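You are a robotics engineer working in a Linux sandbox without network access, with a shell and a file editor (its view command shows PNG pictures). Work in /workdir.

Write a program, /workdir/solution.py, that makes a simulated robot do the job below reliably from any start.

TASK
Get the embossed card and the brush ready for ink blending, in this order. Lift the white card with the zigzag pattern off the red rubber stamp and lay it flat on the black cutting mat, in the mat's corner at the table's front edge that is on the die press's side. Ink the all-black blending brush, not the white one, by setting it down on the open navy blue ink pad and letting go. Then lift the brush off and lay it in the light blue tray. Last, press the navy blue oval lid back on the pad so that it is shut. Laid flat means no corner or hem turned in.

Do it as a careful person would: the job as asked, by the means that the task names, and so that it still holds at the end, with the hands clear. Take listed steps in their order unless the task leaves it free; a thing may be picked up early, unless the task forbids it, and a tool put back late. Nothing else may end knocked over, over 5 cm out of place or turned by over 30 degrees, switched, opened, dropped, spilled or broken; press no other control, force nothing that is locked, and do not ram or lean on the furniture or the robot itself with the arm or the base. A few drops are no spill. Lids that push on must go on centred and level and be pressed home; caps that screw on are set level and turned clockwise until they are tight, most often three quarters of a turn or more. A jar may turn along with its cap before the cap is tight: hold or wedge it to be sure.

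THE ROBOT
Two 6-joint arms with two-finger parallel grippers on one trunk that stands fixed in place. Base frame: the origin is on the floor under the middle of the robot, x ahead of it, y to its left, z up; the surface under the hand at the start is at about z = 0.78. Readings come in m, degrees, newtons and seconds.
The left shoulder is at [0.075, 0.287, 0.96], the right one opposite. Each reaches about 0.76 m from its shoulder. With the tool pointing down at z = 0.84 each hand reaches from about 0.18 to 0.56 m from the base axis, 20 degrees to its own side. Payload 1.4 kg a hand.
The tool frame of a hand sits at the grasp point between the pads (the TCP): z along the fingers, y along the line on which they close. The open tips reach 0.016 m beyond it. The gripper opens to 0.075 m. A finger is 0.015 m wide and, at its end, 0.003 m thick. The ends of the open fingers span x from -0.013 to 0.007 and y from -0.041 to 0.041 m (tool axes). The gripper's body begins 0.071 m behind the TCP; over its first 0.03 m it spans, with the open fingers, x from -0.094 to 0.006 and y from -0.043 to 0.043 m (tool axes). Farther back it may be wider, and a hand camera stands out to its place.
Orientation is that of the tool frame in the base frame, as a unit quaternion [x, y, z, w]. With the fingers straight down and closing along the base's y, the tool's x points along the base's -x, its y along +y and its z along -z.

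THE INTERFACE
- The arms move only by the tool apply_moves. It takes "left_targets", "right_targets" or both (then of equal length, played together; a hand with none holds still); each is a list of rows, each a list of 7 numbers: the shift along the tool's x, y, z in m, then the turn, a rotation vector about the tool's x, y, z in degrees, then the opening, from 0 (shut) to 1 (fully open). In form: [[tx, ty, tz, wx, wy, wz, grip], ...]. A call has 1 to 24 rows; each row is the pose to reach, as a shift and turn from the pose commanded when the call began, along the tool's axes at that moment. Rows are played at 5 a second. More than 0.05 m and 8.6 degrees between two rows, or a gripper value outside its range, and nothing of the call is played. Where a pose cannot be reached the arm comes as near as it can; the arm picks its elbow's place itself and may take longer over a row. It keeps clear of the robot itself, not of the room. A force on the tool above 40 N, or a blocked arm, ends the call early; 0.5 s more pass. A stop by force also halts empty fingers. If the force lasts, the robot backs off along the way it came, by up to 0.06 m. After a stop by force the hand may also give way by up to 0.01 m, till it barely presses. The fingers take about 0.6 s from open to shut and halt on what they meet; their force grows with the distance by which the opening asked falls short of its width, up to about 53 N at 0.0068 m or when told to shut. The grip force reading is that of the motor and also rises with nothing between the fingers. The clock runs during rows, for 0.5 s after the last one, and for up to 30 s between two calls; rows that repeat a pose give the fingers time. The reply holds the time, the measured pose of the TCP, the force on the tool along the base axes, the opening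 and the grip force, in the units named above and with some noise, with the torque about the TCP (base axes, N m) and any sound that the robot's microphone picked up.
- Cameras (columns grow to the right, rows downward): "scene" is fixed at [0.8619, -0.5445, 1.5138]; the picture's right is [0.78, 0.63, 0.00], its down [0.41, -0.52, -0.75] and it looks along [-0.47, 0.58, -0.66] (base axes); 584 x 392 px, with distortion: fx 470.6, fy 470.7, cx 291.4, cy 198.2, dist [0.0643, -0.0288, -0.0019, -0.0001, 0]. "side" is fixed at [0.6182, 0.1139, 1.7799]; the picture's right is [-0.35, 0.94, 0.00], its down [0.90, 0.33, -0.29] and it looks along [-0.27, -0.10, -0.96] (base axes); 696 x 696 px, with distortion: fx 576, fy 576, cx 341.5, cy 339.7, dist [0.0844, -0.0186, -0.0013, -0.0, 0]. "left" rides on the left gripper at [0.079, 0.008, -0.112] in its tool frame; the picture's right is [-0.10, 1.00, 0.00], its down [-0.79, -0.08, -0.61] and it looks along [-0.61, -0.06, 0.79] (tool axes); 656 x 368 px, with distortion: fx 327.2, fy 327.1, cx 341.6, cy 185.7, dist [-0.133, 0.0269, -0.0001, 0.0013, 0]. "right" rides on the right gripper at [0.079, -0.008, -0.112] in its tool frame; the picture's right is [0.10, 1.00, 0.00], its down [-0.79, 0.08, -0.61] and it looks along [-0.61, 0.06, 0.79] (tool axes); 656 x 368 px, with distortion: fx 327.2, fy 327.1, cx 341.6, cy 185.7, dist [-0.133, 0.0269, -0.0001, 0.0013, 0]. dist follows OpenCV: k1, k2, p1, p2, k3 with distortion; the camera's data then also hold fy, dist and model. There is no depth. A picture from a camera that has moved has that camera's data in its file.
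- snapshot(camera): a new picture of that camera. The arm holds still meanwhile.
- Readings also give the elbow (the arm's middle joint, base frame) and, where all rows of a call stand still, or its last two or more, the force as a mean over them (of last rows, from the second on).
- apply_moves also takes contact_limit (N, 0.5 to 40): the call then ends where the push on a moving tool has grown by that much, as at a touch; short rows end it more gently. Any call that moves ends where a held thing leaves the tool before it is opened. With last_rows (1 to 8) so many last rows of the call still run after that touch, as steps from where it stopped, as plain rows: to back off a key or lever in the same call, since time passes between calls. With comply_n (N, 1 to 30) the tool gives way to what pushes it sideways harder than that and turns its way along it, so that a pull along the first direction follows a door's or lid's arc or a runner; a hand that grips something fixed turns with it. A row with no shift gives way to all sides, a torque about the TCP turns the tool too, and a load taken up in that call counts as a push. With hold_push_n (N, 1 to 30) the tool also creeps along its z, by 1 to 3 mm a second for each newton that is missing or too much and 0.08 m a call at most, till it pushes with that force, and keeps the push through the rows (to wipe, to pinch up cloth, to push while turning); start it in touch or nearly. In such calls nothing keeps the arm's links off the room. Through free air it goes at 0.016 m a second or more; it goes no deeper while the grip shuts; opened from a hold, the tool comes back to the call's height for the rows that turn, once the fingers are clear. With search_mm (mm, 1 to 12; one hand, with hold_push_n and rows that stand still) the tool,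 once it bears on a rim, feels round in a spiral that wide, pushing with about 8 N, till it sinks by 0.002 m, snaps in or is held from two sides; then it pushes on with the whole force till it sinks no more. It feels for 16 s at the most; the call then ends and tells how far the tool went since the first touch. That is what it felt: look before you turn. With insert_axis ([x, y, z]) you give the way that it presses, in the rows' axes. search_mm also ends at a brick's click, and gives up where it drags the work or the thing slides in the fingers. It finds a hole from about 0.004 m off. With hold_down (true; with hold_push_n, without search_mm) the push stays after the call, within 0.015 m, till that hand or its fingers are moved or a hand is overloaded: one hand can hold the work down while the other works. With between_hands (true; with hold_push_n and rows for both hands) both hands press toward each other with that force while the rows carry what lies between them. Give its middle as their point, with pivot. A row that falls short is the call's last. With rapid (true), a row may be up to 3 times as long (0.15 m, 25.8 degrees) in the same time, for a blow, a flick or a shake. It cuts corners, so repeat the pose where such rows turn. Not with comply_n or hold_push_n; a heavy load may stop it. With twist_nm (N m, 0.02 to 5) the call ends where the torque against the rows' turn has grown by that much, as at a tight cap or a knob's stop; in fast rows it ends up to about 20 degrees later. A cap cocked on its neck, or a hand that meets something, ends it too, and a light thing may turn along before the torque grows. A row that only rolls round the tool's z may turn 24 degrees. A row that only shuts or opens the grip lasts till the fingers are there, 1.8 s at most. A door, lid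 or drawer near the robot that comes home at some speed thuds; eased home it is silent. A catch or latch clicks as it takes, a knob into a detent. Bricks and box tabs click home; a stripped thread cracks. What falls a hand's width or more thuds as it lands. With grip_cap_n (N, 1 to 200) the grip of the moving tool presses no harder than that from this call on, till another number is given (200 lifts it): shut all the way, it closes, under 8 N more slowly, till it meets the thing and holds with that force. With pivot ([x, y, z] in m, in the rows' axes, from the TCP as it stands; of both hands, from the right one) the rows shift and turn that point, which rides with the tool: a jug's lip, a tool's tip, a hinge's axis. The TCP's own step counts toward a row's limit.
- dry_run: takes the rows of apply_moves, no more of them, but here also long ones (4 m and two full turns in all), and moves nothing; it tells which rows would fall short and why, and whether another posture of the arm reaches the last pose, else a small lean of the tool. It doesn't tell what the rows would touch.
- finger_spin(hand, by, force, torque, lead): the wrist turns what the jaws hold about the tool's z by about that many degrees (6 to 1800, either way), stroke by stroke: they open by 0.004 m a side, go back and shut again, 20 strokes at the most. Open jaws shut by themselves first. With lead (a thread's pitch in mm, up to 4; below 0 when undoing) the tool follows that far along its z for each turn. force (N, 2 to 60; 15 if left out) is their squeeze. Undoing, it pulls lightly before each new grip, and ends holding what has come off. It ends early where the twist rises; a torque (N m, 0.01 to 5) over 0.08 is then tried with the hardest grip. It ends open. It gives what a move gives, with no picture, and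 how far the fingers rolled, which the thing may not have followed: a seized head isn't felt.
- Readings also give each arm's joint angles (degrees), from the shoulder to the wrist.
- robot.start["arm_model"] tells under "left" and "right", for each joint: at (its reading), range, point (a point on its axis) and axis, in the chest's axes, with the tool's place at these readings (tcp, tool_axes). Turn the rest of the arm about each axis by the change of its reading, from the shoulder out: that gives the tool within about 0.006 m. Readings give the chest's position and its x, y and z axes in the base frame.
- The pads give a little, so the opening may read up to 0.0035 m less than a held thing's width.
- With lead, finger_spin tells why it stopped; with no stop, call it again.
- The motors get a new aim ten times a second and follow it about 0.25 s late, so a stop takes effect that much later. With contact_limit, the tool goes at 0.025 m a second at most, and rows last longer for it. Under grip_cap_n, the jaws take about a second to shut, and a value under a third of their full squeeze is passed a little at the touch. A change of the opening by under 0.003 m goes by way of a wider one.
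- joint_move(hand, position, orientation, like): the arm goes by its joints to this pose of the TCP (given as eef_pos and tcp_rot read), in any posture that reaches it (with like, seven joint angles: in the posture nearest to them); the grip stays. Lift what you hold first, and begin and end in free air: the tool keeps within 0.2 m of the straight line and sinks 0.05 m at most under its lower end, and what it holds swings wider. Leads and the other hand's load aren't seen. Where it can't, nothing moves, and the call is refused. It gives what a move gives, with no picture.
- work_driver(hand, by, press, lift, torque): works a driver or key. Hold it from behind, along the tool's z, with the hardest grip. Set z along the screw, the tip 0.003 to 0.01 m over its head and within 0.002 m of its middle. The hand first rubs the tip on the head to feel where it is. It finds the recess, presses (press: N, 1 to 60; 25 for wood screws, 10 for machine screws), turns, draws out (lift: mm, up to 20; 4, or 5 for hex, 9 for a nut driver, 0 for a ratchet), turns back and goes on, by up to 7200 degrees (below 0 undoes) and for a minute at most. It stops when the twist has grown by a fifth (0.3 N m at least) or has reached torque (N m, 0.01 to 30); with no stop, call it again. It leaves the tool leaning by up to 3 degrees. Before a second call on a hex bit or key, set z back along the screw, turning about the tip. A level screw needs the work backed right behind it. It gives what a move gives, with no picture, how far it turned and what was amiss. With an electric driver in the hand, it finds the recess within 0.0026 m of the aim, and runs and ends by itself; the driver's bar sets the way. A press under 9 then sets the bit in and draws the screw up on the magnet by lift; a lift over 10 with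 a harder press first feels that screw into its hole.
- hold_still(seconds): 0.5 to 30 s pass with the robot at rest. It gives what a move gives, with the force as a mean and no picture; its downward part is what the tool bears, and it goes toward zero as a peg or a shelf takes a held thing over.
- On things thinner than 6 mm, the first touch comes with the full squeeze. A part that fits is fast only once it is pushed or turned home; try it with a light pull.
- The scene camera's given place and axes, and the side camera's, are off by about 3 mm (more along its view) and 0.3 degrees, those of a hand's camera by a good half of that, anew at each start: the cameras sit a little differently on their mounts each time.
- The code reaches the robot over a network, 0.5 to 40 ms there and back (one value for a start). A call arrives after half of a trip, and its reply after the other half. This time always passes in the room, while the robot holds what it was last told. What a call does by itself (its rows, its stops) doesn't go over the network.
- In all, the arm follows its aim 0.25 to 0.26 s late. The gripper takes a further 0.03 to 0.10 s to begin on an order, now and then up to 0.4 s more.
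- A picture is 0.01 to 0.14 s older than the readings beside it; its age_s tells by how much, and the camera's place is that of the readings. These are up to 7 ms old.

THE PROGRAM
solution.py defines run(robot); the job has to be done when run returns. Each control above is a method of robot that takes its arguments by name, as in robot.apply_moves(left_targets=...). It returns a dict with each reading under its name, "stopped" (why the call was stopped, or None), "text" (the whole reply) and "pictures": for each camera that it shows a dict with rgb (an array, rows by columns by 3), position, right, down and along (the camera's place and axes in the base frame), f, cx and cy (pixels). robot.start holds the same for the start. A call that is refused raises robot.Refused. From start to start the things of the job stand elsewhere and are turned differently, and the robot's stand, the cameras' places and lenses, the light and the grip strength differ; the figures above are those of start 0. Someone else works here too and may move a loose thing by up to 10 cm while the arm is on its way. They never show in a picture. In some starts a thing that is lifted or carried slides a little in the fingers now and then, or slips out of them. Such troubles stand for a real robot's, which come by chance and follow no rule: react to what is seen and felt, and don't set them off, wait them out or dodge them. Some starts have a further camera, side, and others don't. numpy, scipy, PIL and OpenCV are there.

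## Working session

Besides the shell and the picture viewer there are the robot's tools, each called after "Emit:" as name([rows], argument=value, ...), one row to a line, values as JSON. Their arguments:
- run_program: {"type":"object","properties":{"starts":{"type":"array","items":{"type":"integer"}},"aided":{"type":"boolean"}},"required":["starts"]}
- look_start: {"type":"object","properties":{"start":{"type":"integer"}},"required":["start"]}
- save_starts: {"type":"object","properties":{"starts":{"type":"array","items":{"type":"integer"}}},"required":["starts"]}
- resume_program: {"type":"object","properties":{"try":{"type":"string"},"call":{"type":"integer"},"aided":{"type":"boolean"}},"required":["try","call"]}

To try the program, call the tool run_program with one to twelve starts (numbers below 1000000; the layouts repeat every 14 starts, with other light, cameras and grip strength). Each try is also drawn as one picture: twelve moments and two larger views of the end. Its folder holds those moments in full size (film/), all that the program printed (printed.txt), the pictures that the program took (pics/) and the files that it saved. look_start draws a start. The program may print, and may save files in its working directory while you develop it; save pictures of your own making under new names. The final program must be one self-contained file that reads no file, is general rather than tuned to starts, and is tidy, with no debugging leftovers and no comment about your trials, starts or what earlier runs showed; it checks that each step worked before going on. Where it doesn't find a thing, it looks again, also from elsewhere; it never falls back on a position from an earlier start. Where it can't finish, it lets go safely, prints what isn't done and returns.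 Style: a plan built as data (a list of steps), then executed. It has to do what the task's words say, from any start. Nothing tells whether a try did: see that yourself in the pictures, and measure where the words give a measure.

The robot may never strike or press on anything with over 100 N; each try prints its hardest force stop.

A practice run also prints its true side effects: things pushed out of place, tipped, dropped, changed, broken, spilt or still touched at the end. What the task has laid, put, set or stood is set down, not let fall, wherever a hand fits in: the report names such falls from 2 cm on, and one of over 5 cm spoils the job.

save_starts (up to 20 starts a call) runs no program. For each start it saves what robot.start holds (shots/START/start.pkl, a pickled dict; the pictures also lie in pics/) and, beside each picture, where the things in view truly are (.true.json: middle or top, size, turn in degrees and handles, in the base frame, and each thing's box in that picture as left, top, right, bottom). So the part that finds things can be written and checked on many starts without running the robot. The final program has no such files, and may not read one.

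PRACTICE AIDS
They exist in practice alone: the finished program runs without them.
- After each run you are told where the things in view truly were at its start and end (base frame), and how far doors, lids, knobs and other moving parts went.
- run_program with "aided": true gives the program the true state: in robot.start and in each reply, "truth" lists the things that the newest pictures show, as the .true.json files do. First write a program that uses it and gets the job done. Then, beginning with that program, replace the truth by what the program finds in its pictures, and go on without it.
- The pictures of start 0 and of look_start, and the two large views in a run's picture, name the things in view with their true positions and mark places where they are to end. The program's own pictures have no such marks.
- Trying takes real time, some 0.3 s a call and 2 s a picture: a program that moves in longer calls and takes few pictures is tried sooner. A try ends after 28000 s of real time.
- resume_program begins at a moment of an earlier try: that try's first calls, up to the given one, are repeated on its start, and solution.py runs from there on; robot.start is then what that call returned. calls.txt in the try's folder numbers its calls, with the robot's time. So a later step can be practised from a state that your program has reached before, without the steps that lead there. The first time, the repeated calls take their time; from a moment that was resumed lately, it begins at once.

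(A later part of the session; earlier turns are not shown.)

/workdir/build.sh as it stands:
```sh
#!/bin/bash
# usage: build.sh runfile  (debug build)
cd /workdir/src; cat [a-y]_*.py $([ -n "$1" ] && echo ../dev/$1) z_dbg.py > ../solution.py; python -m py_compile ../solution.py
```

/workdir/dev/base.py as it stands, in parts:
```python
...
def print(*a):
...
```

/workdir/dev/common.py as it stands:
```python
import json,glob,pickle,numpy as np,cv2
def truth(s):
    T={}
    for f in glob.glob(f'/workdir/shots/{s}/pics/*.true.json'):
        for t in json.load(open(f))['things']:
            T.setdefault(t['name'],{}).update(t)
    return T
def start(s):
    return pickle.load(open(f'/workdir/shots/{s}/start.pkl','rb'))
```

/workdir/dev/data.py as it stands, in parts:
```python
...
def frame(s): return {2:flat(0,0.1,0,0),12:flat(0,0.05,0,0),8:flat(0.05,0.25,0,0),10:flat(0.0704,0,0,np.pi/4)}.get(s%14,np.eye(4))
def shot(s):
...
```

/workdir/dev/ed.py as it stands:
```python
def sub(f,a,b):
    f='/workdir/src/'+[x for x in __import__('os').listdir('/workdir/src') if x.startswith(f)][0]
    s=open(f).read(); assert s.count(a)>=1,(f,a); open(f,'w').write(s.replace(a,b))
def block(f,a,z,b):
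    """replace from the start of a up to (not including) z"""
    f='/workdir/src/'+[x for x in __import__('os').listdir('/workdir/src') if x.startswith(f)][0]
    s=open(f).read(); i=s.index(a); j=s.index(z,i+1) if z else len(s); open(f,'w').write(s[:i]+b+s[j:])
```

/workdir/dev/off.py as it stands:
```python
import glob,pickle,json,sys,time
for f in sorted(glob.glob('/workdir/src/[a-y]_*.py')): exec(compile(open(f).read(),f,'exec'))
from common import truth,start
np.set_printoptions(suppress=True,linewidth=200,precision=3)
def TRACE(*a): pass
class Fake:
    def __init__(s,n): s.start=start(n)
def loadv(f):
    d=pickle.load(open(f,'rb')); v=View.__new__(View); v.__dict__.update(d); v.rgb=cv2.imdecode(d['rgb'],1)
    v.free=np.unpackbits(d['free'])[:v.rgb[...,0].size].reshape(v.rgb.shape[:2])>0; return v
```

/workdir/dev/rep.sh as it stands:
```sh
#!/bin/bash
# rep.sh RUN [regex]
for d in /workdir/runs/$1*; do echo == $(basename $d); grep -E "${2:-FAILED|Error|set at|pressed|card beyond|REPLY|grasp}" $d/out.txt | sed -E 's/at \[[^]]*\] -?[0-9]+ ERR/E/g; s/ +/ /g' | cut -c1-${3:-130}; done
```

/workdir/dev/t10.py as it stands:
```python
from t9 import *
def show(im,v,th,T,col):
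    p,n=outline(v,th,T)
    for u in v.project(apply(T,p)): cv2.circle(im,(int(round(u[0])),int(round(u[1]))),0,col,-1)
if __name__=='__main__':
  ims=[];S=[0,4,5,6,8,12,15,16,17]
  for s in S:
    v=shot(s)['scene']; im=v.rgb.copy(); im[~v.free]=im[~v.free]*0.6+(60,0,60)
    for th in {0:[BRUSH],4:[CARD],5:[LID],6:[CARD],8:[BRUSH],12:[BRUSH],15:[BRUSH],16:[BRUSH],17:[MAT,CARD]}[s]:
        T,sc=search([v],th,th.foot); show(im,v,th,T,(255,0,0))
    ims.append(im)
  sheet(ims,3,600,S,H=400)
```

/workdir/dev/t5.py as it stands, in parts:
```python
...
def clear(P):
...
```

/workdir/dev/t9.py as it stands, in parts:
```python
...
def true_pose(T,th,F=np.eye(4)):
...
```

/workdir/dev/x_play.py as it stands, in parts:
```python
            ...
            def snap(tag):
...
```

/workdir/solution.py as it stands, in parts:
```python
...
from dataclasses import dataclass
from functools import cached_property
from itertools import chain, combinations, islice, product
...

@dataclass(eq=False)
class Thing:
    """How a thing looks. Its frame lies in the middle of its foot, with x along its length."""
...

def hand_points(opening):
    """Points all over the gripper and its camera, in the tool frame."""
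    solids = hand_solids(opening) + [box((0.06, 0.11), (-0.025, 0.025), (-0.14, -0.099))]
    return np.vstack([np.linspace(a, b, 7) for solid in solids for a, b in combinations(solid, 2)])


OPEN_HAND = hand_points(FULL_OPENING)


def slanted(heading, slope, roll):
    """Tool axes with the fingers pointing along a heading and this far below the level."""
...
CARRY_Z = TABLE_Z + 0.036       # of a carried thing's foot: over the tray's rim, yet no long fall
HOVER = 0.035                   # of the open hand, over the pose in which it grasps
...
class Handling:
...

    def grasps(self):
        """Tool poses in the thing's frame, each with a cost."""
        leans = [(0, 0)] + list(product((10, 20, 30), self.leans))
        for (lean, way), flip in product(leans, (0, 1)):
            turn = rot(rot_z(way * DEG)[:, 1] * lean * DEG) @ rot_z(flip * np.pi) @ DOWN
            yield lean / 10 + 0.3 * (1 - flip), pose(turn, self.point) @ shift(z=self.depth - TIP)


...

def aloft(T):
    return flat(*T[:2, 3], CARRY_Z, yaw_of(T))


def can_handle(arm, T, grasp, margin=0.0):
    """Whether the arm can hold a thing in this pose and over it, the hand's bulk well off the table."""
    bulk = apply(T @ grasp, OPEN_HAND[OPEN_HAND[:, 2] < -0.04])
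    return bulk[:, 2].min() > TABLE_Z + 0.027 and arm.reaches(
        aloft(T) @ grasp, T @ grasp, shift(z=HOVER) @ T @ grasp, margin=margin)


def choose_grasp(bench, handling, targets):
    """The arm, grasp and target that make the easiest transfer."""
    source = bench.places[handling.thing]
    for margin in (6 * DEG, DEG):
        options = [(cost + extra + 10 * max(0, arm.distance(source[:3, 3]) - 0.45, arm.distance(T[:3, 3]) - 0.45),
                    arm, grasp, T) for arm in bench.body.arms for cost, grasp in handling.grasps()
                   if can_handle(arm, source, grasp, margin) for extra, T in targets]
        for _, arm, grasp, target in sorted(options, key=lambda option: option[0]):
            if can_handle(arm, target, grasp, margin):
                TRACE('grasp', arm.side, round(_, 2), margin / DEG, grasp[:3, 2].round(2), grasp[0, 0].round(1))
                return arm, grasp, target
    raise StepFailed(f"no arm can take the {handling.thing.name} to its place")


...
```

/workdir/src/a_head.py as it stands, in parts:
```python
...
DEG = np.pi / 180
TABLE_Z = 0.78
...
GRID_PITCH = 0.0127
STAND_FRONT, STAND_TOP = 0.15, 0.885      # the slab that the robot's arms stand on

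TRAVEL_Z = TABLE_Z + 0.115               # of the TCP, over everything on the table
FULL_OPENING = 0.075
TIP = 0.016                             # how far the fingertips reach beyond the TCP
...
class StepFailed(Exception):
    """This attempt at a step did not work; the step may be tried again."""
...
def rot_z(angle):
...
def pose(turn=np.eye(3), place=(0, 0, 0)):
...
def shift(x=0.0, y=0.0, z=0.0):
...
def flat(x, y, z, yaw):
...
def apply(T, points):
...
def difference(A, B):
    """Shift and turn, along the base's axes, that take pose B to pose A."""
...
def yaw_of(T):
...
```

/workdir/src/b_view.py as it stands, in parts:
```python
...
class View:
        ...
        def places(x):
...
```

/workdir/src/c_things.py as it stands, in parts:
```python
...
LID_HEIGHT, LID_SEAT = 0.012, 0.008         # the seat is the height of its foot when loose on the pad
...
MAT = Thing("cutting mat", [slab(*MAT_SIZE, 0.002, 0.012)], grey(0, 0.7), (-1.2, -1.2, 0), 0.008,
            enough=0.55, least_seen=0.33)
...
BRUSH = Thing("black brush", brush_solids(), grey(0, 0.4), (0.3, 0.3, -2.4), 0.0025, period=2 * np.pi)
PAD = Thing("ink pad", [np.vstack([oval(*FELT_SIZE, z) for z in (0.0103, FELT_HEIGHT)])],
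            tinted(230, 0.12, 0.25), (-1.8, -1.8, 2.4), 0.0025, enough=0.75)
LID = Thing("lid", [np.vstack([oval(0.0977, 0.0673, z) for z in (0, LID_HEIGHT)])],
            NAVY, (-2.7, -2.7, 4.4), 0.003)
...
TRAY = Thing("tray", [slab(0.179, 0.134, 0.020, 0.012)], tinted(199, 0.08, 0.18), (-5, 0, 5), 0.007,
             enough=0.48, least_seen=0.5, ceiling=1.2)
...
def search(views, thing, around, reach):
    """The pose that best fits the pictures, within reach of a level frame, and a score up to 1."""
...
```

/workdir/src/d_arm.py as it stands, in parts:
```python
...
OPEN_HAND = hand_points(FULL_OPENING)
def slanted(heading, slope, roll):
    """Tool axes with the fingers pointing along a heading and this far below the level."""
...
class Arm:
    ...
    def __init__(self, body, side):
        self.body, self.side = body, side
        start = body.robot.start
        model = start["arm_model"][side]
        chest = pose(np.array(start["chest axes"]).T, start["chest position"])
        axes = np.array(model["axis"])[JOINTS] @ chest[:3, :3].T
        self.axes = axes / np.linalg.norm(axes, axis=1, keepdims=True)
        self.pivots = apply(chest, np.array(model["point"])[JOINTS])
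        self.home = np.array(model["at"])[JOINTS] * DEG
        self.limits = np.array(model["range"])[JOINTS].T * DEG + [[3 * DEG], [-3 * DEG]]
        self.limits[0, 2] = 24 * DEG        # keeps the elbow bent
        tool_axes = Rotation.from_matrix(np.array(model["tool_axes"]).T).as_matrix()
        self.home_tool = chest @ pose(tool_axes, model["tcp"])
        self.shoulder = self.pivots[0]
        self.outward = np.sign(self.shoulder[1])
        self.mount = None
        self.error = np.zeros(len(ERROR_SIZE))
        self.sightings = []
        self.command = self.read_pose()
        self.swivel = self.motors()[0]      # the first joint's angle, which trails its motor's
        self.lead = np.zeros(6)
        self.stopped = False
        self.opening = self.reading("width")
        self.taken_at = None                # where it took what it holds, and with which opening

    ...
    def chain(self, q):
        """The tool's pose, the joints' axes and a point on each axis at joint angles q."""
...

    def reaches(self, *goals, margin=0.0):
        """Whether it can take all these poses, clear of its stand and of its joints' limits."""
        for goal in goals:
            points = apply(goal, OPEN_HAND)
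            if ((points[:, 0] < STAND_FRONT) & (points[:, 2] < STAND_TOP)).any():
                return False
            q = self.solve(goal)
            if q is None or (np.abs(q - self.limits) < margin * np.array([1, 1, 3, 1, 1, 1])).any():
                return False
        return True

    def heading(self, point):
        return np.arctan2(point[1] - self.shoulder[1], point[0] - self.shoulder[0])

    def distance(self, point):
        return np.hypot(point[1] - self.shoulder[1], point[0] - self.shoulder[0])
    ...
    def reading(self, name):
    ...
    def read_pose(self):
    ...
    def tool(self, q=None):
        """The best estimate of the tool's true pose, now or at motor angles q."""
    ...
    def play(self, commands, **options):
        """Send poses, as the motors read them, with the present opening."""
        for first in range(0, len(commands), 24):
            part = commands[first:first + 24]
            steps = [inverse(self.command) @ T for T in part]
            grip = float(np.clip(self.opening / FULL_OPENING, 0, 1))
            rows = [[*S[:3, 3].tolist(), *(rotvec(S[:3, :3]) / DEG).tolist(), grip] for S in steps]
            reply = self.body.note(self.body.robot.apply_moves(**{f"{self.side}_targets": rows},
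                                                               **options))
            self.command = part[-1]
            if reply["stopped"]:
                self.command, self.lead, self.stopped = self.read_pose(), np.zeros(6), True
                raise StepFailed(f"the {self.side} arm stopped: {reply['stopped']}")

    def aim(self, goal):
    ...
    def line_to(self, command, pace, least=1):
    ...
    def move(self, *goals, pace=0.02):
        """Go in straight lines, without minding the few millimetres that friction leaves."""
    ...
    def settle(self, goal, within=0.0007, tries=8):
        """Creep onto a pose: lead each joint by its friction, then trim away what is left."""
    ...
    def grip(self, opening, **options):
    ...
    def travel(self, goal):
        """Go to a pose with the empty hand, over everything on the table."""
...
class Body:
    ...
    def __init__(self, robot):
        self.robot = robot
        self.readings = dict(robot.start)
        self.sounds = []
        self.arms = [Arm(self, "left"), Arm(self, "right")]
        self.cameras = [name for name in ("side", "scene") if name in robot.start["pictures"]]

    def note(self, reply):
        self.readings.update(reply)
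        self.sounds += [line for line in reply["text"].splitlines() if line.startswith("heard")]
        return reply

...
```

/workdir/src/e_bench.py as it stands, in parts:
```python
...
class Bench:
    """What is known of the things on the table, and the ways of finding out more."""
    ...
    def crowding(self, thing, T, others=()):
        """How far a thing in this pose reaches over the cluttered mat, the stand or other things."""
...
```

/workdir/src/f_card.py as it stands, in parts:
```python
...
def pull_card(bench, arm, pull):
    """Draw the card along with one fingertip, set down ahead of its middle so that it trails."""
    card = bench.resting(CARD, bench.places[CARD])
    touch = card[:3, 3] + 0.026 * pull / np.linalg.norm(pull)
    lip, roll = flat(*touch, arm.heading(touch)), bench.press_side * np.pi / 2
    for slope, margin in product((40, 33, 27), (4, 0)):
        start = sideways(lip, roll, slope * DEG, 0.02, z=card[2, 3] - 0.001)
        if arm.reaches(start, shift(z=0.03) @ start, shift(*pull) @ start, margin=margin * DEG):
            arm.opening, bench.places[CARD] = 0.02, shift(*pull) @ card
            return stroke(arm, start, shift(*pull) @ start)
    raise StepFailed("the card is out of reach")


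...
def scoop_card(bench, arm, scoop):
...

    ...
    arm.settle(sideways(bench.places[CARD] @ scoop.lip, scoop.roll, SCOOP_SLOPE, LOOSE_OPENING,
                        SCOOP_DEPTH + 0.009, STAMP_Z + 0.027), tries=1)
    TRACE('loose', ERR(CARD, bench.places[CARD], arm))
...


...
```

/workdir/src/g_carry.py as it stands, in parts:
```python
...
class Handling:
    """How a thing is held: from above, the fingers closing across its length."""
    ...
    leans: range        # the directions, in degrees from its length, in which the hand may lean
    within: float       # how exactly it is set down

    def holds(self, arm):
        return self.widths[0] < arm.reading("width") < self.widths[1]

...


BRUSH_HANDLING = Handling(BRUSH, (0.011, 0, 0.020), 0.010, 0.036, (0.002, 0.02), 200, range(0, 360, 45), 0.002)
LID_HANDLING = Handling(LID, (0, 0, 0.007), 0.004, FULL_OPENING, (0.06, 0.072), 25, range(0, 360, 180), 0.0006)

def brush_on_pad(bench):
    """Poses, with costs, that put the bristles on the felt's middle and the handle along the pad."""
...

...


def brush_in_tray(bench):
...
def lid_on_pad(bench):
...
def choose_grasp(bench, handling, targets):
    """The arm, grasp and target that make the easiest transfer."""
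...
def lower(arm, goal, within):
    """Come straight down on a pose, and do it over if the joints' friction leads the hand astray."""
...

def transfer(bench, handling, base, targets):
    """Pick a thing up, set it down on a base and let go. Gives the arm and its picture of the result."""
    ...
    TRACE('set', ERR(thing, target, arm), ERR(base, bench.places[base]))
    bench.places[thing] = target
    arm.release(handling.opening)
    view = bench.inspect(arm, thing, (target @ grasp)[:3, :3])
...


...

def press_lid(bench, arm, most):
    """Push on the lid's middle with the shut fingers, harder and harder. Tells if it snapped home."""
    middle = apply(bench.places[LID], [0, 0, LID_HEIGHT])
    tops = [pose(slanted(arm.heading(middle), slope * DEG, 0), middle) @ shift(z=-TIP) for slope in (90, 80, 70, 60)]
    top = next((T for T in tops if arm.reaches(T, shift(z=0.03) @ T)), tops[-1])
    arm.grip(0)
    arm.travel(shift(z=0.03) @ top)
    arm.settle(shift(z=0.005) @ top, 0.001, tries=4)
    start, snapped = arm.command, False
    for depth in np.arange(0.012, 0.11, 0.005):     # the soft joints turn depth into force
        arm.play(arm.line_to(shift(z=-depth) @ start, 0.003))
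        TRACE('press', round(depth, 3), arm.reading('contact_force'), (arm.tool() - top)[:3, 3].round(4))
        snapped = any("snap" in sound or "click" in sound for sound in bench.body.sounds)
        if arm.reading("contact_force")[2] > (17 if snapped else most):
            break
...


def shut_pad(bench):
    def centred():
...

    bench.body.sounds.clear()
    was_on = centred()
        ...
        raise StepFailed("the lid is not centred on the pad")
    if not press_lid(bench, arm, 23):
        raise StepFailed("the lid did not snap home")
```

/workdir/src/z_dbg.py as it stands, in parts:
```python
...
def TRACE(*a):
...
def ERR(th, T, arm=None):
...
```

Emit:
run_program(starts=[25,12,33], aided=true)

```text
start 25: the program ran to its end; ended at 104 s after 89 calls; force stops 0; side effects: none; picture: runs/021_start25/film.png
truly, at the start (base frame, m): zigzag card middle [0.742, 0.069, 0.789], its own corners [[0.654, 0.069, 0.789], [0.72, -0.016, 0.788], [0.831, 0.07, 0.789], [0.764, 0.155, 0.789]], 100% lying open; near left corner of the cutting mat top [0.555, 0.105, 0.782], turned -90.0 degrees; blending brush middle [0.343, 0.177, 0.792], turned -162.0 degrees; ink pad middle [0.377, -0.055, 0.787], turned 120.0 degrees; powder tray top [0.346, -0.294, 0.783], turned -175.0 degrees; ink pad lid middle [0.26, -0.1, 0.786], turned -90.0 degrees; powder tray middle [0.346, -0.294, 0.791], turned -175.0 degrees; clear press plate middle [0.485, 0.318, 0.781], turned -88.0 degrees; heat tool switch middle [0.517, -0.178, 0.838], slid to 0.0 (shut 0.0, open 0.01); heat tool middle [0.546, -0.122, 0.808], turned 62.0 degrees; heat tool stand middle [0.543, -0.129, 0.793], turned to -0.0 degrees (shut 0.0, open 80.0); card offcut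 middle [0.54, 0.448, 0.78], its own corners [[0.491, 0.448, 0.78], [0.497, 0.425, 0.78], [0.589, 0.448, 0.78], [0.583, 0.471, 0.78]], 100% lying open
truly, at the end (base frame, m): zigzag card middle [0.558, 0.11, 0.783], its own corners [[0.508, 0.037, 0.784], [0.616, 0.042, 0.784], [0.609, 0.182, 0.783], [0.501, 0.177, 0.783]], 100% lying open; near left corner of the cutting mat top [0.556, 0.104, 0.782], turned -90.0 degrees; blending brush middle [0.343, 0.177, 0.792], turned -162.0 degrees; ink pad middle [0.377, -0.055, 0.787], turned 120.0 degrees; powder tray top [0.346, -0.294, 0.783], turned -175.0 degrees; clear press plate middle [0.485, 0.318, 0.781], turned -88.0 degrees; rubber background stamp middle [0.728, 0.121, 0.785], turned -84.0 degrees; die storage board middle [0.672, 0.312, 0.781], turned -92.0 degrees; lattice cover die middle [0.674, 0.312, 0.782], turned -94.0 degrees; heat tool middle [0.547, -0.123, 0.808], turned 62.0 degrees; heat tool stand middle [0.544, -0.129, 0.793], turned to -0.0 degrees (shut 0.0, open 80.0); powder tray middle [0.346, -0.294, 0.791], turned -175.0 degrees; card offcut middle [0.54, 0.448, 0.78], its own corners [[0.491, 0.448, 0.78], [0.497, 0.425, 0.78], [0.589, 0.448, 0.78], [0.583, 0.471, 0.78]], 100% lying open; cutting mat middle [0.707, -0.103, 0.781], turned -90.0 degrees; heat tool switch middle [0.517, -0.178, 0.838], slid to 0.0 (shut 0.0, open 0.01); graph paper middle [0.702, -0.128, 0.783], its own corners [[0.63, 0.024, 0.783], [0.574, -0.237, 0.783], [0.774, -0.28, 0.783], [0.831, -0.019, 0.783]], 100% lying open
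truly, parts that move: heat tool switch slides from 0 (shut) to 10 (open) mm: 0 at the start, 0 to 0 on the way, 0 at the end; heat tool stand turns from 0 (shut) to 80 (open) degrees: -0 at the start, -0 to -0 on the way, -0 at the end; die press crank turns from 0 (shut) to 1432 (open) degrees: 0 at the start, 0 to 0 on the way, 0 at the end

start 12: the program ran to its end; ended at 121 s after 234 calls; force stops 0; side effects: none; picture: runs/021_start12/film.png
truly, at the start (base frame, m): zigzag card middle [0.742, 0.119, 0.789], its own corners [[0.654, 0.119, 0.789], [0.72, 0.034, 0.788], [0.831, 0.12, 0.789], [0.764, 0.205, 0.789]], 100% lying open; near left corner of the cutting mat top [0.555, 0.155, 0.782], turned -90.0 degrees; blending brush middle [0.369, 0.222, 0.792], turned -17.0 degrees; ink pad middle [0.355, 0.01, 0.787], turned 79.0 degrees; powder tray top [0.27, -0.241, 0.783], turned -69.0 degrees; ink pad lid middle [0.26, -0.05, 0.786], turned -90.0 degrees; powder tray middle [0.27, -0.241, 0.791], turned -69.0 degrees; heat tool switch middle [0.517, -0.128, 0.838], slid to 0.0 (shut 0.0, open 0.01); heat tool middle [0.546, -0.072, 0.808], turned 62.0 degrees; clear press plate middle [0.485, 0.368, 0.781], turned -88.0 degrees; heat tool stand middle [0.543, -0.079, 0.793], turned to -0.0 degrees (shut 0.0, open 80.0)
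truly, at the end (base frame, m): zigzag card middle [0.557, 0.157, 0.783], its own corners [[0.503, 0.087, 0.784], [0.611, 0.087, 0.784], [0.612, 0.227, 0.783], [0.504, 0.227, 0.783]], 100% lying open; near left corner of the cutting mat top [0.556, 0.155, 0.782], turned -90.0 degrees; blending brush middle [0.369, 0.222, 0.792], turned -17.0 degrees; ink pad middle [0.355, 0.01, 0.787], turned 79.0 degrees; powder tray top [0.27, -0.241, 0.783], turned -69.0 degrees; powder tray middle [0.27, -0.241, 0.791], turned -69.0 degrees; clear press plate middle [0.485, 0.368, 0.781], turned -88.0 degrees; heatproof tile middle [0.508, -0.455, 0.783], turned -90.0 degrees; heat tool cord middle [0.495, -0.641, 0.785]; card offcut middle [0.54, 0.498, 0.78], its own corners [[0.491, 0.498, 0.78], [0.497, 0.475, 0.78], [0.589, 0.498, 0.78], [0.583, 0.521, 0.78]], 100% lying open
truly, parts that move: heat tool switch slides from 0 (shut) to 10 (open) mm: 0 at the start, 0 to 0 on the way, 0 at the end; heat tool stand turns from 0 (shut) to 80 (open) degrees: -0 at the start, -0 to -0 on the way, -0 at the end; die press crank turns from 0 (shut) to 1432 (open) degrees: 0 at the start, 0 to 0 on the way, 0 at the end; press bed slides from 0 (shut) to 270 (open) mm: 0 at the start, 0 to 0 on the way, 0 at the end

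start 33: the program ran to its end; ended at 98 s after 84 calls; force stops 0; side effects: none; picture: runs/021_start33/film.png
truly, at the start (base frame, m): zigzag card middle [0.742, 0.069, 0.789], its own corners [[0.654, 0.069, 0.789], [0.72, -0.016, 0.788], [0.831, 0.07, 0.789], [0.764, 0.155, 0.789]], 100% lying open; near left corner of the cutting mat top [0.555, 0.105, 0.782], turned -90.0 degrees; blending brush middle [0.317, 0.049, 0.792], turned -33.0 degrees; ink pad middle [0.384, -0.169, 0.787], turned -117.0 degrees; powder tray top [0.294, -0.399, 0.783], turned -52.0 degrees; ink pad lid middle [0.26, -0.1, 0.786], turned -90.0 degrees; heat tool switch middle [0.517, -0.178, 0.838], slid to 0.0 (shut 0.0, open 0.01); powder tray middle [0.294, -0.399, 0.791], turned -52.0 degrees; heat tool middle [0.546, -0.122, 0.808], turned 62.0 degrees; heat tool stand middle [0.543, -0.129, 0.793], turned to -0.0 degrees (shut 0.0, open 80.0); clear press plate middle [0.485, 0.318, 0.781], turned -88.0 degrees; opal powder jar middle [0.675, -0.218, 0.799], turned -152.0 degrees
truly, at the end (base frame, m): zigzag card middle [0.558, 0.109, 0.783], its own corners [[0.504, 0.039, 0.783], [0.612, 0.039, 0.783], [0.611, 0.179, 0.783], [0.503, 0.179, 0.783]], 100% lying open; near left corner of the cutting mat top [0.556, 0.105, 0.782], turned -90.0 degrees; blending brush middle [0.317, 0.049, 0.792], turned -33.0 degrees; ink pad middle [0.384, -0.169, 0.787], turned -117.0 degrees; powder tray top [0.294, -0.399, 0.783], turned -52.0 degrees; clear press plate middle [0.485, 0.318, 0.781], turned -88.0 degrees; rubber background stamp middle [0.728, 0.121, 0.785], turned -84.0 degrees; powder tray middle [0.294, -0.399, 0.791], turned -52.0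 degrees; die storage board middle [0.672, 0.312, 0.781], turned -92.0 degrees; lattice cover die middle [0.674, 0.312, 0.782], turned -94.0 degrees; heat tool middle [0.547, -0.122, 0.808], turned 62.0 degrees; heat tool stand middle [0.543, -0.129, 0.793], turned to -0.0 degrees (shut 0.0, open 80.0); card offcut middle [0.54, 0.448, 0.78], its own corners [[0.491, 0.448, 0.78], [0.497, 0.425, 0.78], [0.589, 0.448, 0.78], [0.583, 0.471, 0.78]], 100% lying open; cutting mat middle [0.706, -0.103, 0.781], turned -90.0 degrees; heat tool switch middle [0.517, -0.178, 0.838], slid to 0.0 (shut 0.0, open 0.01); ink pad lid middle [0.854, 0.247, 0.794], turned -68.0 degrees
truly, parts that move: heat tool switch slides from 0 (shut) to 10 (open) mm: 0 at the start, 0 to 0 on the way, 0 at the end; heat tool stand turns from 0 (shut) to 80 (open) degrees: -0 at the start, -0 to -0 on the way, -0 at the end; die press crank turns from 0 (shut) to 1432 (open) degrees: 0 at the start, 0 to 0 on the way, 0 at the end
```

```bash
cd /workdir; dev/rep.sh 021 "FAILED|Error|loose|card width|lifted|over at|down at|open at|beyond|rest"; python - <<'E'
import pickle
L=pickle.load(open('/workdir/runs/021_start12/log.pkl','rb'))
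print(len(L)); print(L[40][:4], L[40][5][:700])
E
```

```text
== 021_start12
[55] loose E [-19.8 10.1 -15.6] -3.9 z [0.823 0.789 0.789 0.817]
[57] card width 0.0013 E [-19.6 10.6 -15.4] -3.5 z [0.824 0.785 0.789 0.819]
[59] lifted E [ -6.8 1.3 -38.9] -5.8 z [0.858 0.811 0.796 0.846]
[62] over E [-14.3 6.6 -46.2] -0.4 z [0.855 0.808 0.795 0.846]
[66] down E [-15.8 4.6 -17.7] -0.8 z [0.815 0.783 0.783 0.809]
[68] open E [-15. 4.3 -15.5] -0.6 z [0.811 0.783 0.783 0.804]
[70] open E [-13.5 5.3 -12.7] -0.6 z [0.805 0.783 0.783 0.799]
[76] card beyond 0.0017125693268209702
[78] rest E [-7.7 5.1 0.2] 0.4 z [0.784 0.784 0.783 0.783]
[80] rest E [-7.7 5.1 0.2] 0.4 z [0.784 0.784 0.783 0.783]
[82] rest E [-7.7 5.1 0.2] 0.4 z [0.784 0.784 0.783 0.783]
[84] rest E [-7.7 5.1 0.2] 0.4 z [0.784 0.784 0.783 0.783]
== 021_start25
[59] loose E [-6.8 6.3 -9.7] -6.0 z [0.813 0.787 0.789 0.81 ]
[61] card width 0.0014 E [ -7. 7.1 -10.5] -5.1 z [0.812 0.783 0.791 0.816]
[63] lifted E [ 1.2 -3.7 -26. ] -7.1 z [0.84 0.794 0.79 0.84 ]
[66] over E [ -2.7 -0.1 -27.9] -1.9 z [0.837 0.79 0.789 0.84 ]
[71] down E [-4.9 -1.3 -6.4] -3.8 z [0.804 0.783 0.783 0.8 ]
[73] open E [-4.2 -1.1 -4.7] -3.6 z [0.801 0.783 0.783 0.796]
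[75] open E [-3.4 -0.6 -1.7] -3.3 z [0.795 0.783 0.783 0.79 ]
[81] card beyond 0.005787457475124533
[83] rest E [-0.8 -0.7 2.3] -2.9 z [0.784 0.784 0.783 0.783]
[85] rest E [-0.8 -0.7 2.3] -2.9 z [0.784 0.784 0.783 0.783]
[87] rest E [-0.8 -0.7 2.3] -2.9 z [0.784 0.784 0.783 0.783]
[89] rest E [-0.8 -0.7 2.3] -2.9 z [0.784 0.784 0.783 0.783]
== 021_start33
[55] loose E [ -3.7 3.8 -12.5] -4.6 z [0.816 0.787 0.789 0.812]
[57] card width 0.0015 E [ -3.9 4.1 -13.8] -3.8 z [0.816 0.783 0.791 0.819]
[59] lifted E [ 3.6 -7.7 -31.3] -5.9 z [0.845 0.799 0.793 0.842]
[62] over E [ -0.4 -6. -31.2] -0.6 z [0.839 0.792 0.79 0.84 ]
[66] down E [ -3.4 -6.3 -10.7] -1.4 z [0.809 0.783 0.783 0.804]
[68] open E [-2.7 -6.3 -8.7] -1.2 z [0.805 0.783 0.783 0.8 ]
[70] open E [-0.7 -5.8 -5.7] -0.8 z [0.799 0.783 0.783 0.794]
[76] card beyond 0.0024938994146725957
[78] rest E [ 2.4 -6.3 0.8] -0.3 z [0.783 0.783 0.783 0.783]
[80] rest E [ 2.4 -6.3 0.8] -0.3 z [0.783 0.783 0.783 0.783]
[82] rest E [ 2.4 -6.3 0.8] -0.3 z [0.783 0.783 0.783 0.783]
[84] rest E [ 2.4 -6.3 0.8] -0.3 z [0.783 0.783 0.783 0.783]
144
('left', 0.1, 75, 0.8) left hand would fall short: row 14, 15, 16, 17, 18, 19, 20, 21, 22, 23, 24 (row 14: the arm would meet the robot's body; short by 0.007 m and 0.0 degrees; no clear posture reaches the last pose from here)
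```

```bash
cd /workdir; python - <<'E'
import pickle,re,numpy as np
L=pickle.load(open('/workdir/runs/021_start12/log.pkl','rb'))
tab={}
for side,y,yaw,z,Ts,r in L:
    m=re.search(r'short: row ([\d, ]+) \(row (\d+): ([^;]*);',r)
    if not m: s='  -  '
    else:
        rows=[int(a) for a in m.group(1).split(',')]; k=24
        while k-1 in rows and k>3: k-=1
        why='B' if 'body' in m.group(3) else 'J' if 'joint' in m.group(3) else '?'
        s=f"{Ts[k-1][0,3]*100:3.0f}{why if k==int(m.group(2)) else why.lower()} " if 24 in rows else '  .  '
    tab.setdefault((side,y,z),[]).append(s)
print(' '*22+''.join(f'{a:4d} ' for a in range(-165,180,30)))
for k,v in tab.items(): print(f'{str(k):22s}',''.join(v))
print({re.sub(r'[\d.]+','#',re.search(r'\(row \d+: ([^;]*)',r[5]).group(1)) for r in L if '(row' in r[5]}, L[0][5][:200])
E
```

```text
                      -165 -135 -105  -75  -45  -15   15   45   75  105  135  165 
('left', -0.13, 0.8)    26j  26j  24j  22?  20j  18?  18B  20B  33J  33j  33j  33j 
('left', -0.13, 0.84)   20j  21j  21j  20j  19j  17j  17j  19B  33J  33j  33j  33j 
('left', 0.1, 0.8)      26j  26B  24B  22B  20B  18B  18B  20B  22B  33J  33J  33j 
('left', 0.1, 0.84)     20j  21B  21B  20B  19B  17B  17B  19B  21J  33J  33J  33j 
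('left', 0.3, 0.8)      33J  33J  24B  22B  21B  19B  21B  20B  22B  24B  33J  33J 
('left', 0.3, 0.84)     33J  33J  21B  20B  19B  21B  22B  19B  20B  21B  33J  33J 
('right', -0.13, 0.8)   33j  33j  33j  33J  20B  18B  18j  21j  22j  24j  27j  26j 
('right', -0.13, 0.84)  33j  33j  33j  33J  19B  18j  18j  19j  20j  21j  21j  20j 
('right', 0.1, 0.8)     33j  33J  33J  22B  20B  18B  18B  20B  22B  24B  27B  26j 
('right', 0.1, 0.84)    33j  33J  33J  21J  19B  17B  17B  19B  20B  21B  21B  20j 
('right', 0.3, 0.8)     33J  33J  24B  22B  20B  21B  19B  21B  22B  24B  33J  33J 
('right', 0.3, 0.84)    33J  33J  21B  20B  19B  22B  21B  19B  20B  21B  33J  33J 
{'joint # at its end (# is at the shoulder)', "the arm would meet the robot's body", "the arm can't take that pose from this posture"} left hand would fall short: row 1, 2, 3, 10, 11, 12, 13, 14, 15, 16, 17, 18, 19, 20, 21, 22, 23, 24 (row 1: joint 4 at its end (1 is at the shoulder); short by 0.026 m and 5.0 degrees; no clear postur
```

```bash
cd /workdir/dev; python - <<'E'
from ed import *
sub('a','''STAND_FRONT, STAND_TOP = 0.15, 0.885      # the slab that the robot's arms stand on
''','''STAND_FRONT, STAND_TOP = 0.15, 0.893    # the slab that the robot's arms stand on
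''')
sub('a','TRAVEL_Z = TABLE_Z + 0.115               #','TRAVEL_Z = TABLE_Z + 0.115              #')
block('d','    def reaches(self','    def heading(self','''    def reaches(self, *goals, margin=0.0):
        """Whether it can take all these poses, clear of the robot and of its joints' limits."""
        return all(q is not None and self.is_clear(q, margin) for q in map(self.solve, goals))

    def is_clear(self, q, margin):
        command = self.chain(q)[0]
        hand = apply(command, OPEN_HAND).T
        room = 0.025 + 0.15 * margin
        gaps = (np.abs(difference(command, T)) / np.repeat([0.02, 7 * DEG], 3) for T in self.barred)
        return ((np.abs(q - self.limits) >= margin * np.array([1, 1, 3, 1, 1, 1])).all()
                and ((hand[0] > STAND_FRONT + room) | (hand[2] > STAND_TOP)).all()
                and self.distance(hand).min() > 0.03 + room
                and all(gap.max() > 1 for gap in gaps))

''')
sub('d','''        self.stopped = False
''','''        self.stopped = False
        self.barred = []                    # commands that the robot could not follow
''')
sub('d','''            if reply["stopped"]:
                self.command, self.lead, self.stopped = self.read_pose(), np.zeros(6), True
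                raise StepFailed(f"the {self.side} arm stopped: {reply['stopped']}")
''','''            fell_short = "out of reach" in reply["text"]
            if fell_short:
                self.barred.append(self.command)
            if fell_short or reply["stopped"]:
                self.command, self.lead, self.stopped = self.read_pose(), np.zeros(6), True
                raise StepFailed(f"the {self.side} arm stopped: {reply['stopped'] or 'out of reach'}")
''')
sub('d','''        self.sounds = []
''','''        self.heard_snap = False
''')
sub('d','''        self.sounds += [line for line in reply["text"].splitlines() if line.startswith("heard")]
''','''        sounds = " ".join(line for line in reply["text"].splitlines() if line.startswith("heard"))
        self.heard_snap |= "snap" in sounds or "click" in sounds
''')
sub('g','''    within: float       # how exactly it is set down
''','''    within: float       # how exactly it is set down
    push: float         # how hard it is pushed down before it is let go
''')
block('g','BRUSH_HANDLING = ','def brush_on_pad','''BRUSH_HANDLING = Handling(BRUSH, point=(0.011, 0, 0.020), depth=0.010, opening=0.036,
                          widths=(0.002, 0.02), squeeze=200, leans=range(0, 360, 45),
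                          within=0.002, push=0)
LID_HANDLING = Handling(LID, point=(0, 0, 0.007), depth=0.004, opening=FULL_OPENING,
                        widths=(0.06, 0.072), squeeze=25, leans=range(0, 360, 180),
                        within=0.0006, push=19)


''')
sub('g','''def transfer(''','''def push_home(arm, most):
    """Push straight down, harder and harder, up to a force or till a little after a snap."""
    start = arm.command
    for depth in np.arange(0.008, 0.11, 0.005):     # the soft joints turn depth into force
        arm.play(arm.line_to(shift(z=-depth) @ start, 0.003))
        TRACE('press', round(depth, 3), arm.reading('contact_force'), arm.tool()[:3, 3].round(4))
        if arm.reading("contact_force")[2] > (16 if arm.body.heard_snap else most):
            break
    arm.play(arm.line_to(shift(z=-0.004) @ start, 0.008))


def transfer(''')
sub('g','''    bench.places[thing] = target
    arm.release''','''    bench.places[thing], arm.taken_at = target, (target @ grasp, handling.opening)
    if handling.push:
        push_home(arm, handling.push)
    arm.release''')
block('g','def press_lid','def shut_pad','''def press_lid(bench, arm, most):
    """Push on the lid's middle with the shut fingers."""
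    middle = apply(bench.places[LID], [0, 0, LID_HEIGHT])
    tops = [pose(slanted(arm.heading(middle), slope * DEG, 0), middle) @ shift(z=-TIP)
            for slope in (90, 80, 70, 60)]
    top = next((T for T in tops if arm.reaches(T, shift(z=0.03) @ T)), tops[-1])
    arm.grip(0)
    arm.travel(shift(z=0.03) @ top)
    arm.settle(shift(z=0.005) @ top, 0.001, tries=4)
    push_home(arm, most)
    arm.move(shift(z=0.03) @ top)


''')
sub('g','bench.body.sounds.clear()','bench.body.heard_snap = False')
sub('g','''    if not press_lid(bench, arm, 23):
''','''    if not bench.body.heard_snap:
        press_lid(bench, arm, 23)
    TRACE('pressed', ERR(LID, bench.places[LID], arm), ERR(PAD, bench.places[PAD]))
    if not bench.body.heard_snap:
''')
sub('f','''    touch = card[:3, 3] + 0.026 * pull / np.linalg.norm(pull)
    lip, roll = flat(*touch, arm.heading(touch)), bench.press_side * np.pi / 2
    for slope, margin in product((40, 33, 27), (4, 0)):
''','''    for ahead, slope, margin in product((0.026, 0.042), (40, 33, 27), (4, 0)):
        touch = card[:3, 3] + ahead * pull / np.linalg.norm(pull)
        lip, roll = flat(*touch, arm.heading(touch)), bench.press_side * np.pi / 2
''')
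sub('f','STAMP_Z + 0.027), tries=1)','STAMP_Z + 0.031), tries=1)')
E
cd ..; ./build.sh; cat dev/t14.py; ls shots | tr '\n' ' '
```

```text
from t10 import *
import off
off.TRACE=lambda *a:print('   ',*a)
for s in (0,2,8,10,12):
    b=Bench(Fake(s)); T=shot(s)['side'].truth; b.press_side=1
    for th in (MAT,STAMP,CARD,BRUSH,PAD,LID,TRAY): b.places[th]=true_pose(T,th,frame(s))
    print(s); t0=time.time(); plan_scoop(b,card_arm(b))
    a,g,t=choose_grasp(b,BRUSH_HANDLING,brush_on_pad(b.places[PAD])); b.places[BRUSH]=t
    try: choose_grasp(b,BRUSH_HANDLING,brush_in_tray(b.places[TRAY]))
    except StepFailed as e: print(e)
    choose_grasp(b,LID_HANDLING,lid_on_pad(b.places[PAD])); print(time.time()-t0)
0 1 10 11 12 13 14 15 16 17 18 19 2 3 33 4 5 6 7 8 9 
```

```bash
cd /workdir/dev; cat off.py; sed -n '1,40p' t10.py | cut -c1-170; cat > t22.py <<'E'
from t10 import *
import off,sys
off.TRACE=lambda *a:None
rng=np.random.default_rng(int(sys.argv[1])); bad=0;n=0;worst=0
for s in range(14):
    b=Bench(Fake(s)); T=shot(s)['scene'].truth; b.press_side=1
    P={th:true_pose(T,th,frame(s)) for th in (MAT,BRUSH,PAD,LID,TRAY)}
    for k in range(13):
        b.places=dict(P); th=(BRUSH,PAD,LID,TRAY)[k%4]
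        if k<12:
            for _ in range(50):
                a=rng.uniform(0,7); r=rng.uniform(.06,.1); N=shift(r*np.cos(a),r*np.sin(a))@P[th]@pose(rot_z(rng.uniform(-.4,.4)))
                if b.crowding(th,N,[o for o in (BRUSH,PAD,LID,TRAY) if o is not th])<0.001 and np.hypot(*N[:2,3])>0.22: b.places[th]=N; break
        t0=time.time(); n+=1; w=b.places[th]
        try:
            a,g,t=choose_grasp(b,BRUSH_HANDLING,brush_on_pad(b)); b.places[BRUSH]=t; st=1
            choose_grasp(b,BRUSH_HANDLING,brush_in_tray(b)); st=2
            choose_grasp(b,LID_HANDLING,lid_on_pad(b))
        except StepFailed as e: bad+=1; print(s,th.name,w[:2,3].round(2),round(yaw_of(w)/DEG),e)
        worst=max(worst,time.time()-t0)
print(bad,n,worst)
E
(timeout 550 python t22.py 1 > a.txt 2>&1 & timeout 550 python t22.py 2 > b.txt 2>&1; wait); tail -20 a.txt b.txt 2>/dev/null || cat a.txt b.txt
```

```text
import glob,pickle,json,sys,time
for f in sorted(glob.glob('/workdir/src/[a-y]_*.py')): exec(compile(open(f).read(),f,'exec'))
from common import truth,start
np.set_printoptions(suppress=True,linewidth=200,precision=3)
def TRACE(*a): pass
class Fake:
    def __init__(s,n): s.start=start(n)
def loadv(f):
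    d=pickle.load(open(f,'rb')); v=View.__new__(View); v.__dict__.update(d); v.rgb=cv2.imdecode(d['rgb'],1)
    v.free=np.unpackbits(d['free'])[:v.rgb[...,0].size].reshape(v.rgb.shape[:2])>0; return v
from t9 import *
def show(im,v,th,T,col):
    p,n=outline(v,th,T)
    for u in v.project(apply(T,p)): cv2.circle(im,(int(round(u[0])),int(round(u[1]))),0,col,-1)
if __name__=='__main__':
  ims=[];S=[0,4,5,6,8,12,15,16,17]
  for s in S:
    v=shot(s)['scene']; im=v.rgb.copy(); im[~v.free]=im[~v.free]*0.6+(60,0,60)
    for th in {0:[BRUSH],4:[CARD],5:[LID],6:[CARD],8:[BRUSH],12:[BRUSH],15:[BRUSH],16:[BRUSH],17:[MAT,CARD]}[s]:
        T,sc=search([v],th,th.foot); show(im,v,th,T,(255,0,0))
    ims.append(im)
  sheet(ims,3,600,S,H=400)
0 lid [ 0.22 -0.16] -74 no arm can take the lid to its place
1 lid [ 0.21 -0.18] -80 no arm can take the lid to its place
2 lid [ 0.23 -0.08] -89 no arm can take the lid to its place
2 lid [ 0.22 -0.08] -84 no arm can take the lid to its place
3 lid [ 0.2  -0.15] -69 no arm can take the lid to its place
3 lid [ 0.23 -0.04] -79 no arm can take the lid to its place
4 lid [ 0.23 -0.02] -76 no arm can take the lid to its place
7 lid [ 0.2  -0.16] -107 no arm can take the lid to its place
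8 lid [0.23 0.16] -90 no arm can take the lid to its place
10 black brush [0.21 0.36] -59 no arm can take the black brush to its place
11 lid [ 0.22 -0.03] -105 no arm can take the lid to its place
12 lid [0.23 0.04] -95 no arm can take the lid to its place
12 182 0.966278076171875
0 black brush [0.21 0.09] 93 no arm can take the black brush to its place
3 lid [ 0.23 -0.05] -78 no arm can take the lid to its place
3 lid [ 0.2  -0.16] -91 no arm can take the lid to its place
7 lid [ 0.21 -0.16] -94 no arm can take the lid to its place
7 lid [ 0.2  -0.13] -82 no arm can take the lid to its place
9 lid [ 0.22 -0.03] -77 no arm can take the lid to its place
10 black brush [0.19 0.41] -72 no arm can take the black brush to its place
12 lid [0.23 0.  ] -102 no arm can take the lid to its place
12 lid [0.23 0.04] -97 no arm can take the lid to its place
12 lid [ 0.22 -0.09] -74 no arm can take the lid to its place
13 lid [ 0.2  -0.14] -81 no arm can take the lid to its place
13 lid [ 0.22 -0.17] -97 no arm can take the lid to its place
12 182 0.9892385005950928
```

```bash
cd /workdir/dev; python - <<'E'
from ed import *
sub('a','from functools import cached_property','from functools import cached_property, lru_cache')
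sub('d','def hand_points(opening):','@lru_cache\ndef hand_points(opening):')
sub('d','''OPEN_HAND = hand_points(FULL_OPENING)


''','')
sub('d','def reaches(self, *goals, margin=0.0):','def reaches(self, *goals, margin=0.0, opening=FULL_OPENING):')
sub('d','self.is_clear(q, margin) for','self.is_clear(q, margin, opening) for')
sub('d','def is_clear(self, q, margin):','def is_clear(self, q, margin, opening):')
sub('d','apply(command, OPEN_HAND).T','apply(command, hand_points(opening)).T')
block('g','def can_handle','def choose_grasp','')
block('g','def aloft','def choose_grasp','')
sub('g','''@dataclass
class Handling''','''def aloft(T):
    return flat(*T[:2, 3], CARRY_Z, yaw_of(T))


@dataclass
class Handling''')
sub('g','''    def grasps(self):''','''    def is_possible(self, arm, T, grasp, margin=0.0):
        """Whether the arm can hold the thing in this pose and over it, its bulk well off the table."""
        hand = hand_points(self.opening)
        lowest = apply(T @ grasp, hand[hand[:, 2] < -0.04])[:, 2].min()
        goals = aloft(T) @ grasp, T @ grasp, shift(z=HOVER) @ T @ grasp
        return lowest > TABLE_Z + 0.029 and arm.reaches(*goals, margin=margin, opening=self.opening)

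    def grasps(self):''')
sub('g','can_handle(','handling.is_possible(')
E
cd ..; ./build.sh; grep -n "OPEN_HAND\|sounds" solution.py; cd dev; timeout 550 python t22.py 1 | grep -v " lid \["
```

```text
848:        sounds = " ".join(line for line in reply["text"].splitlines() if line.startswith("heard"))
849:        self.heard_snap |= "snap" in sounds or "click" in sounds
11 182 0.8768093585968018
```

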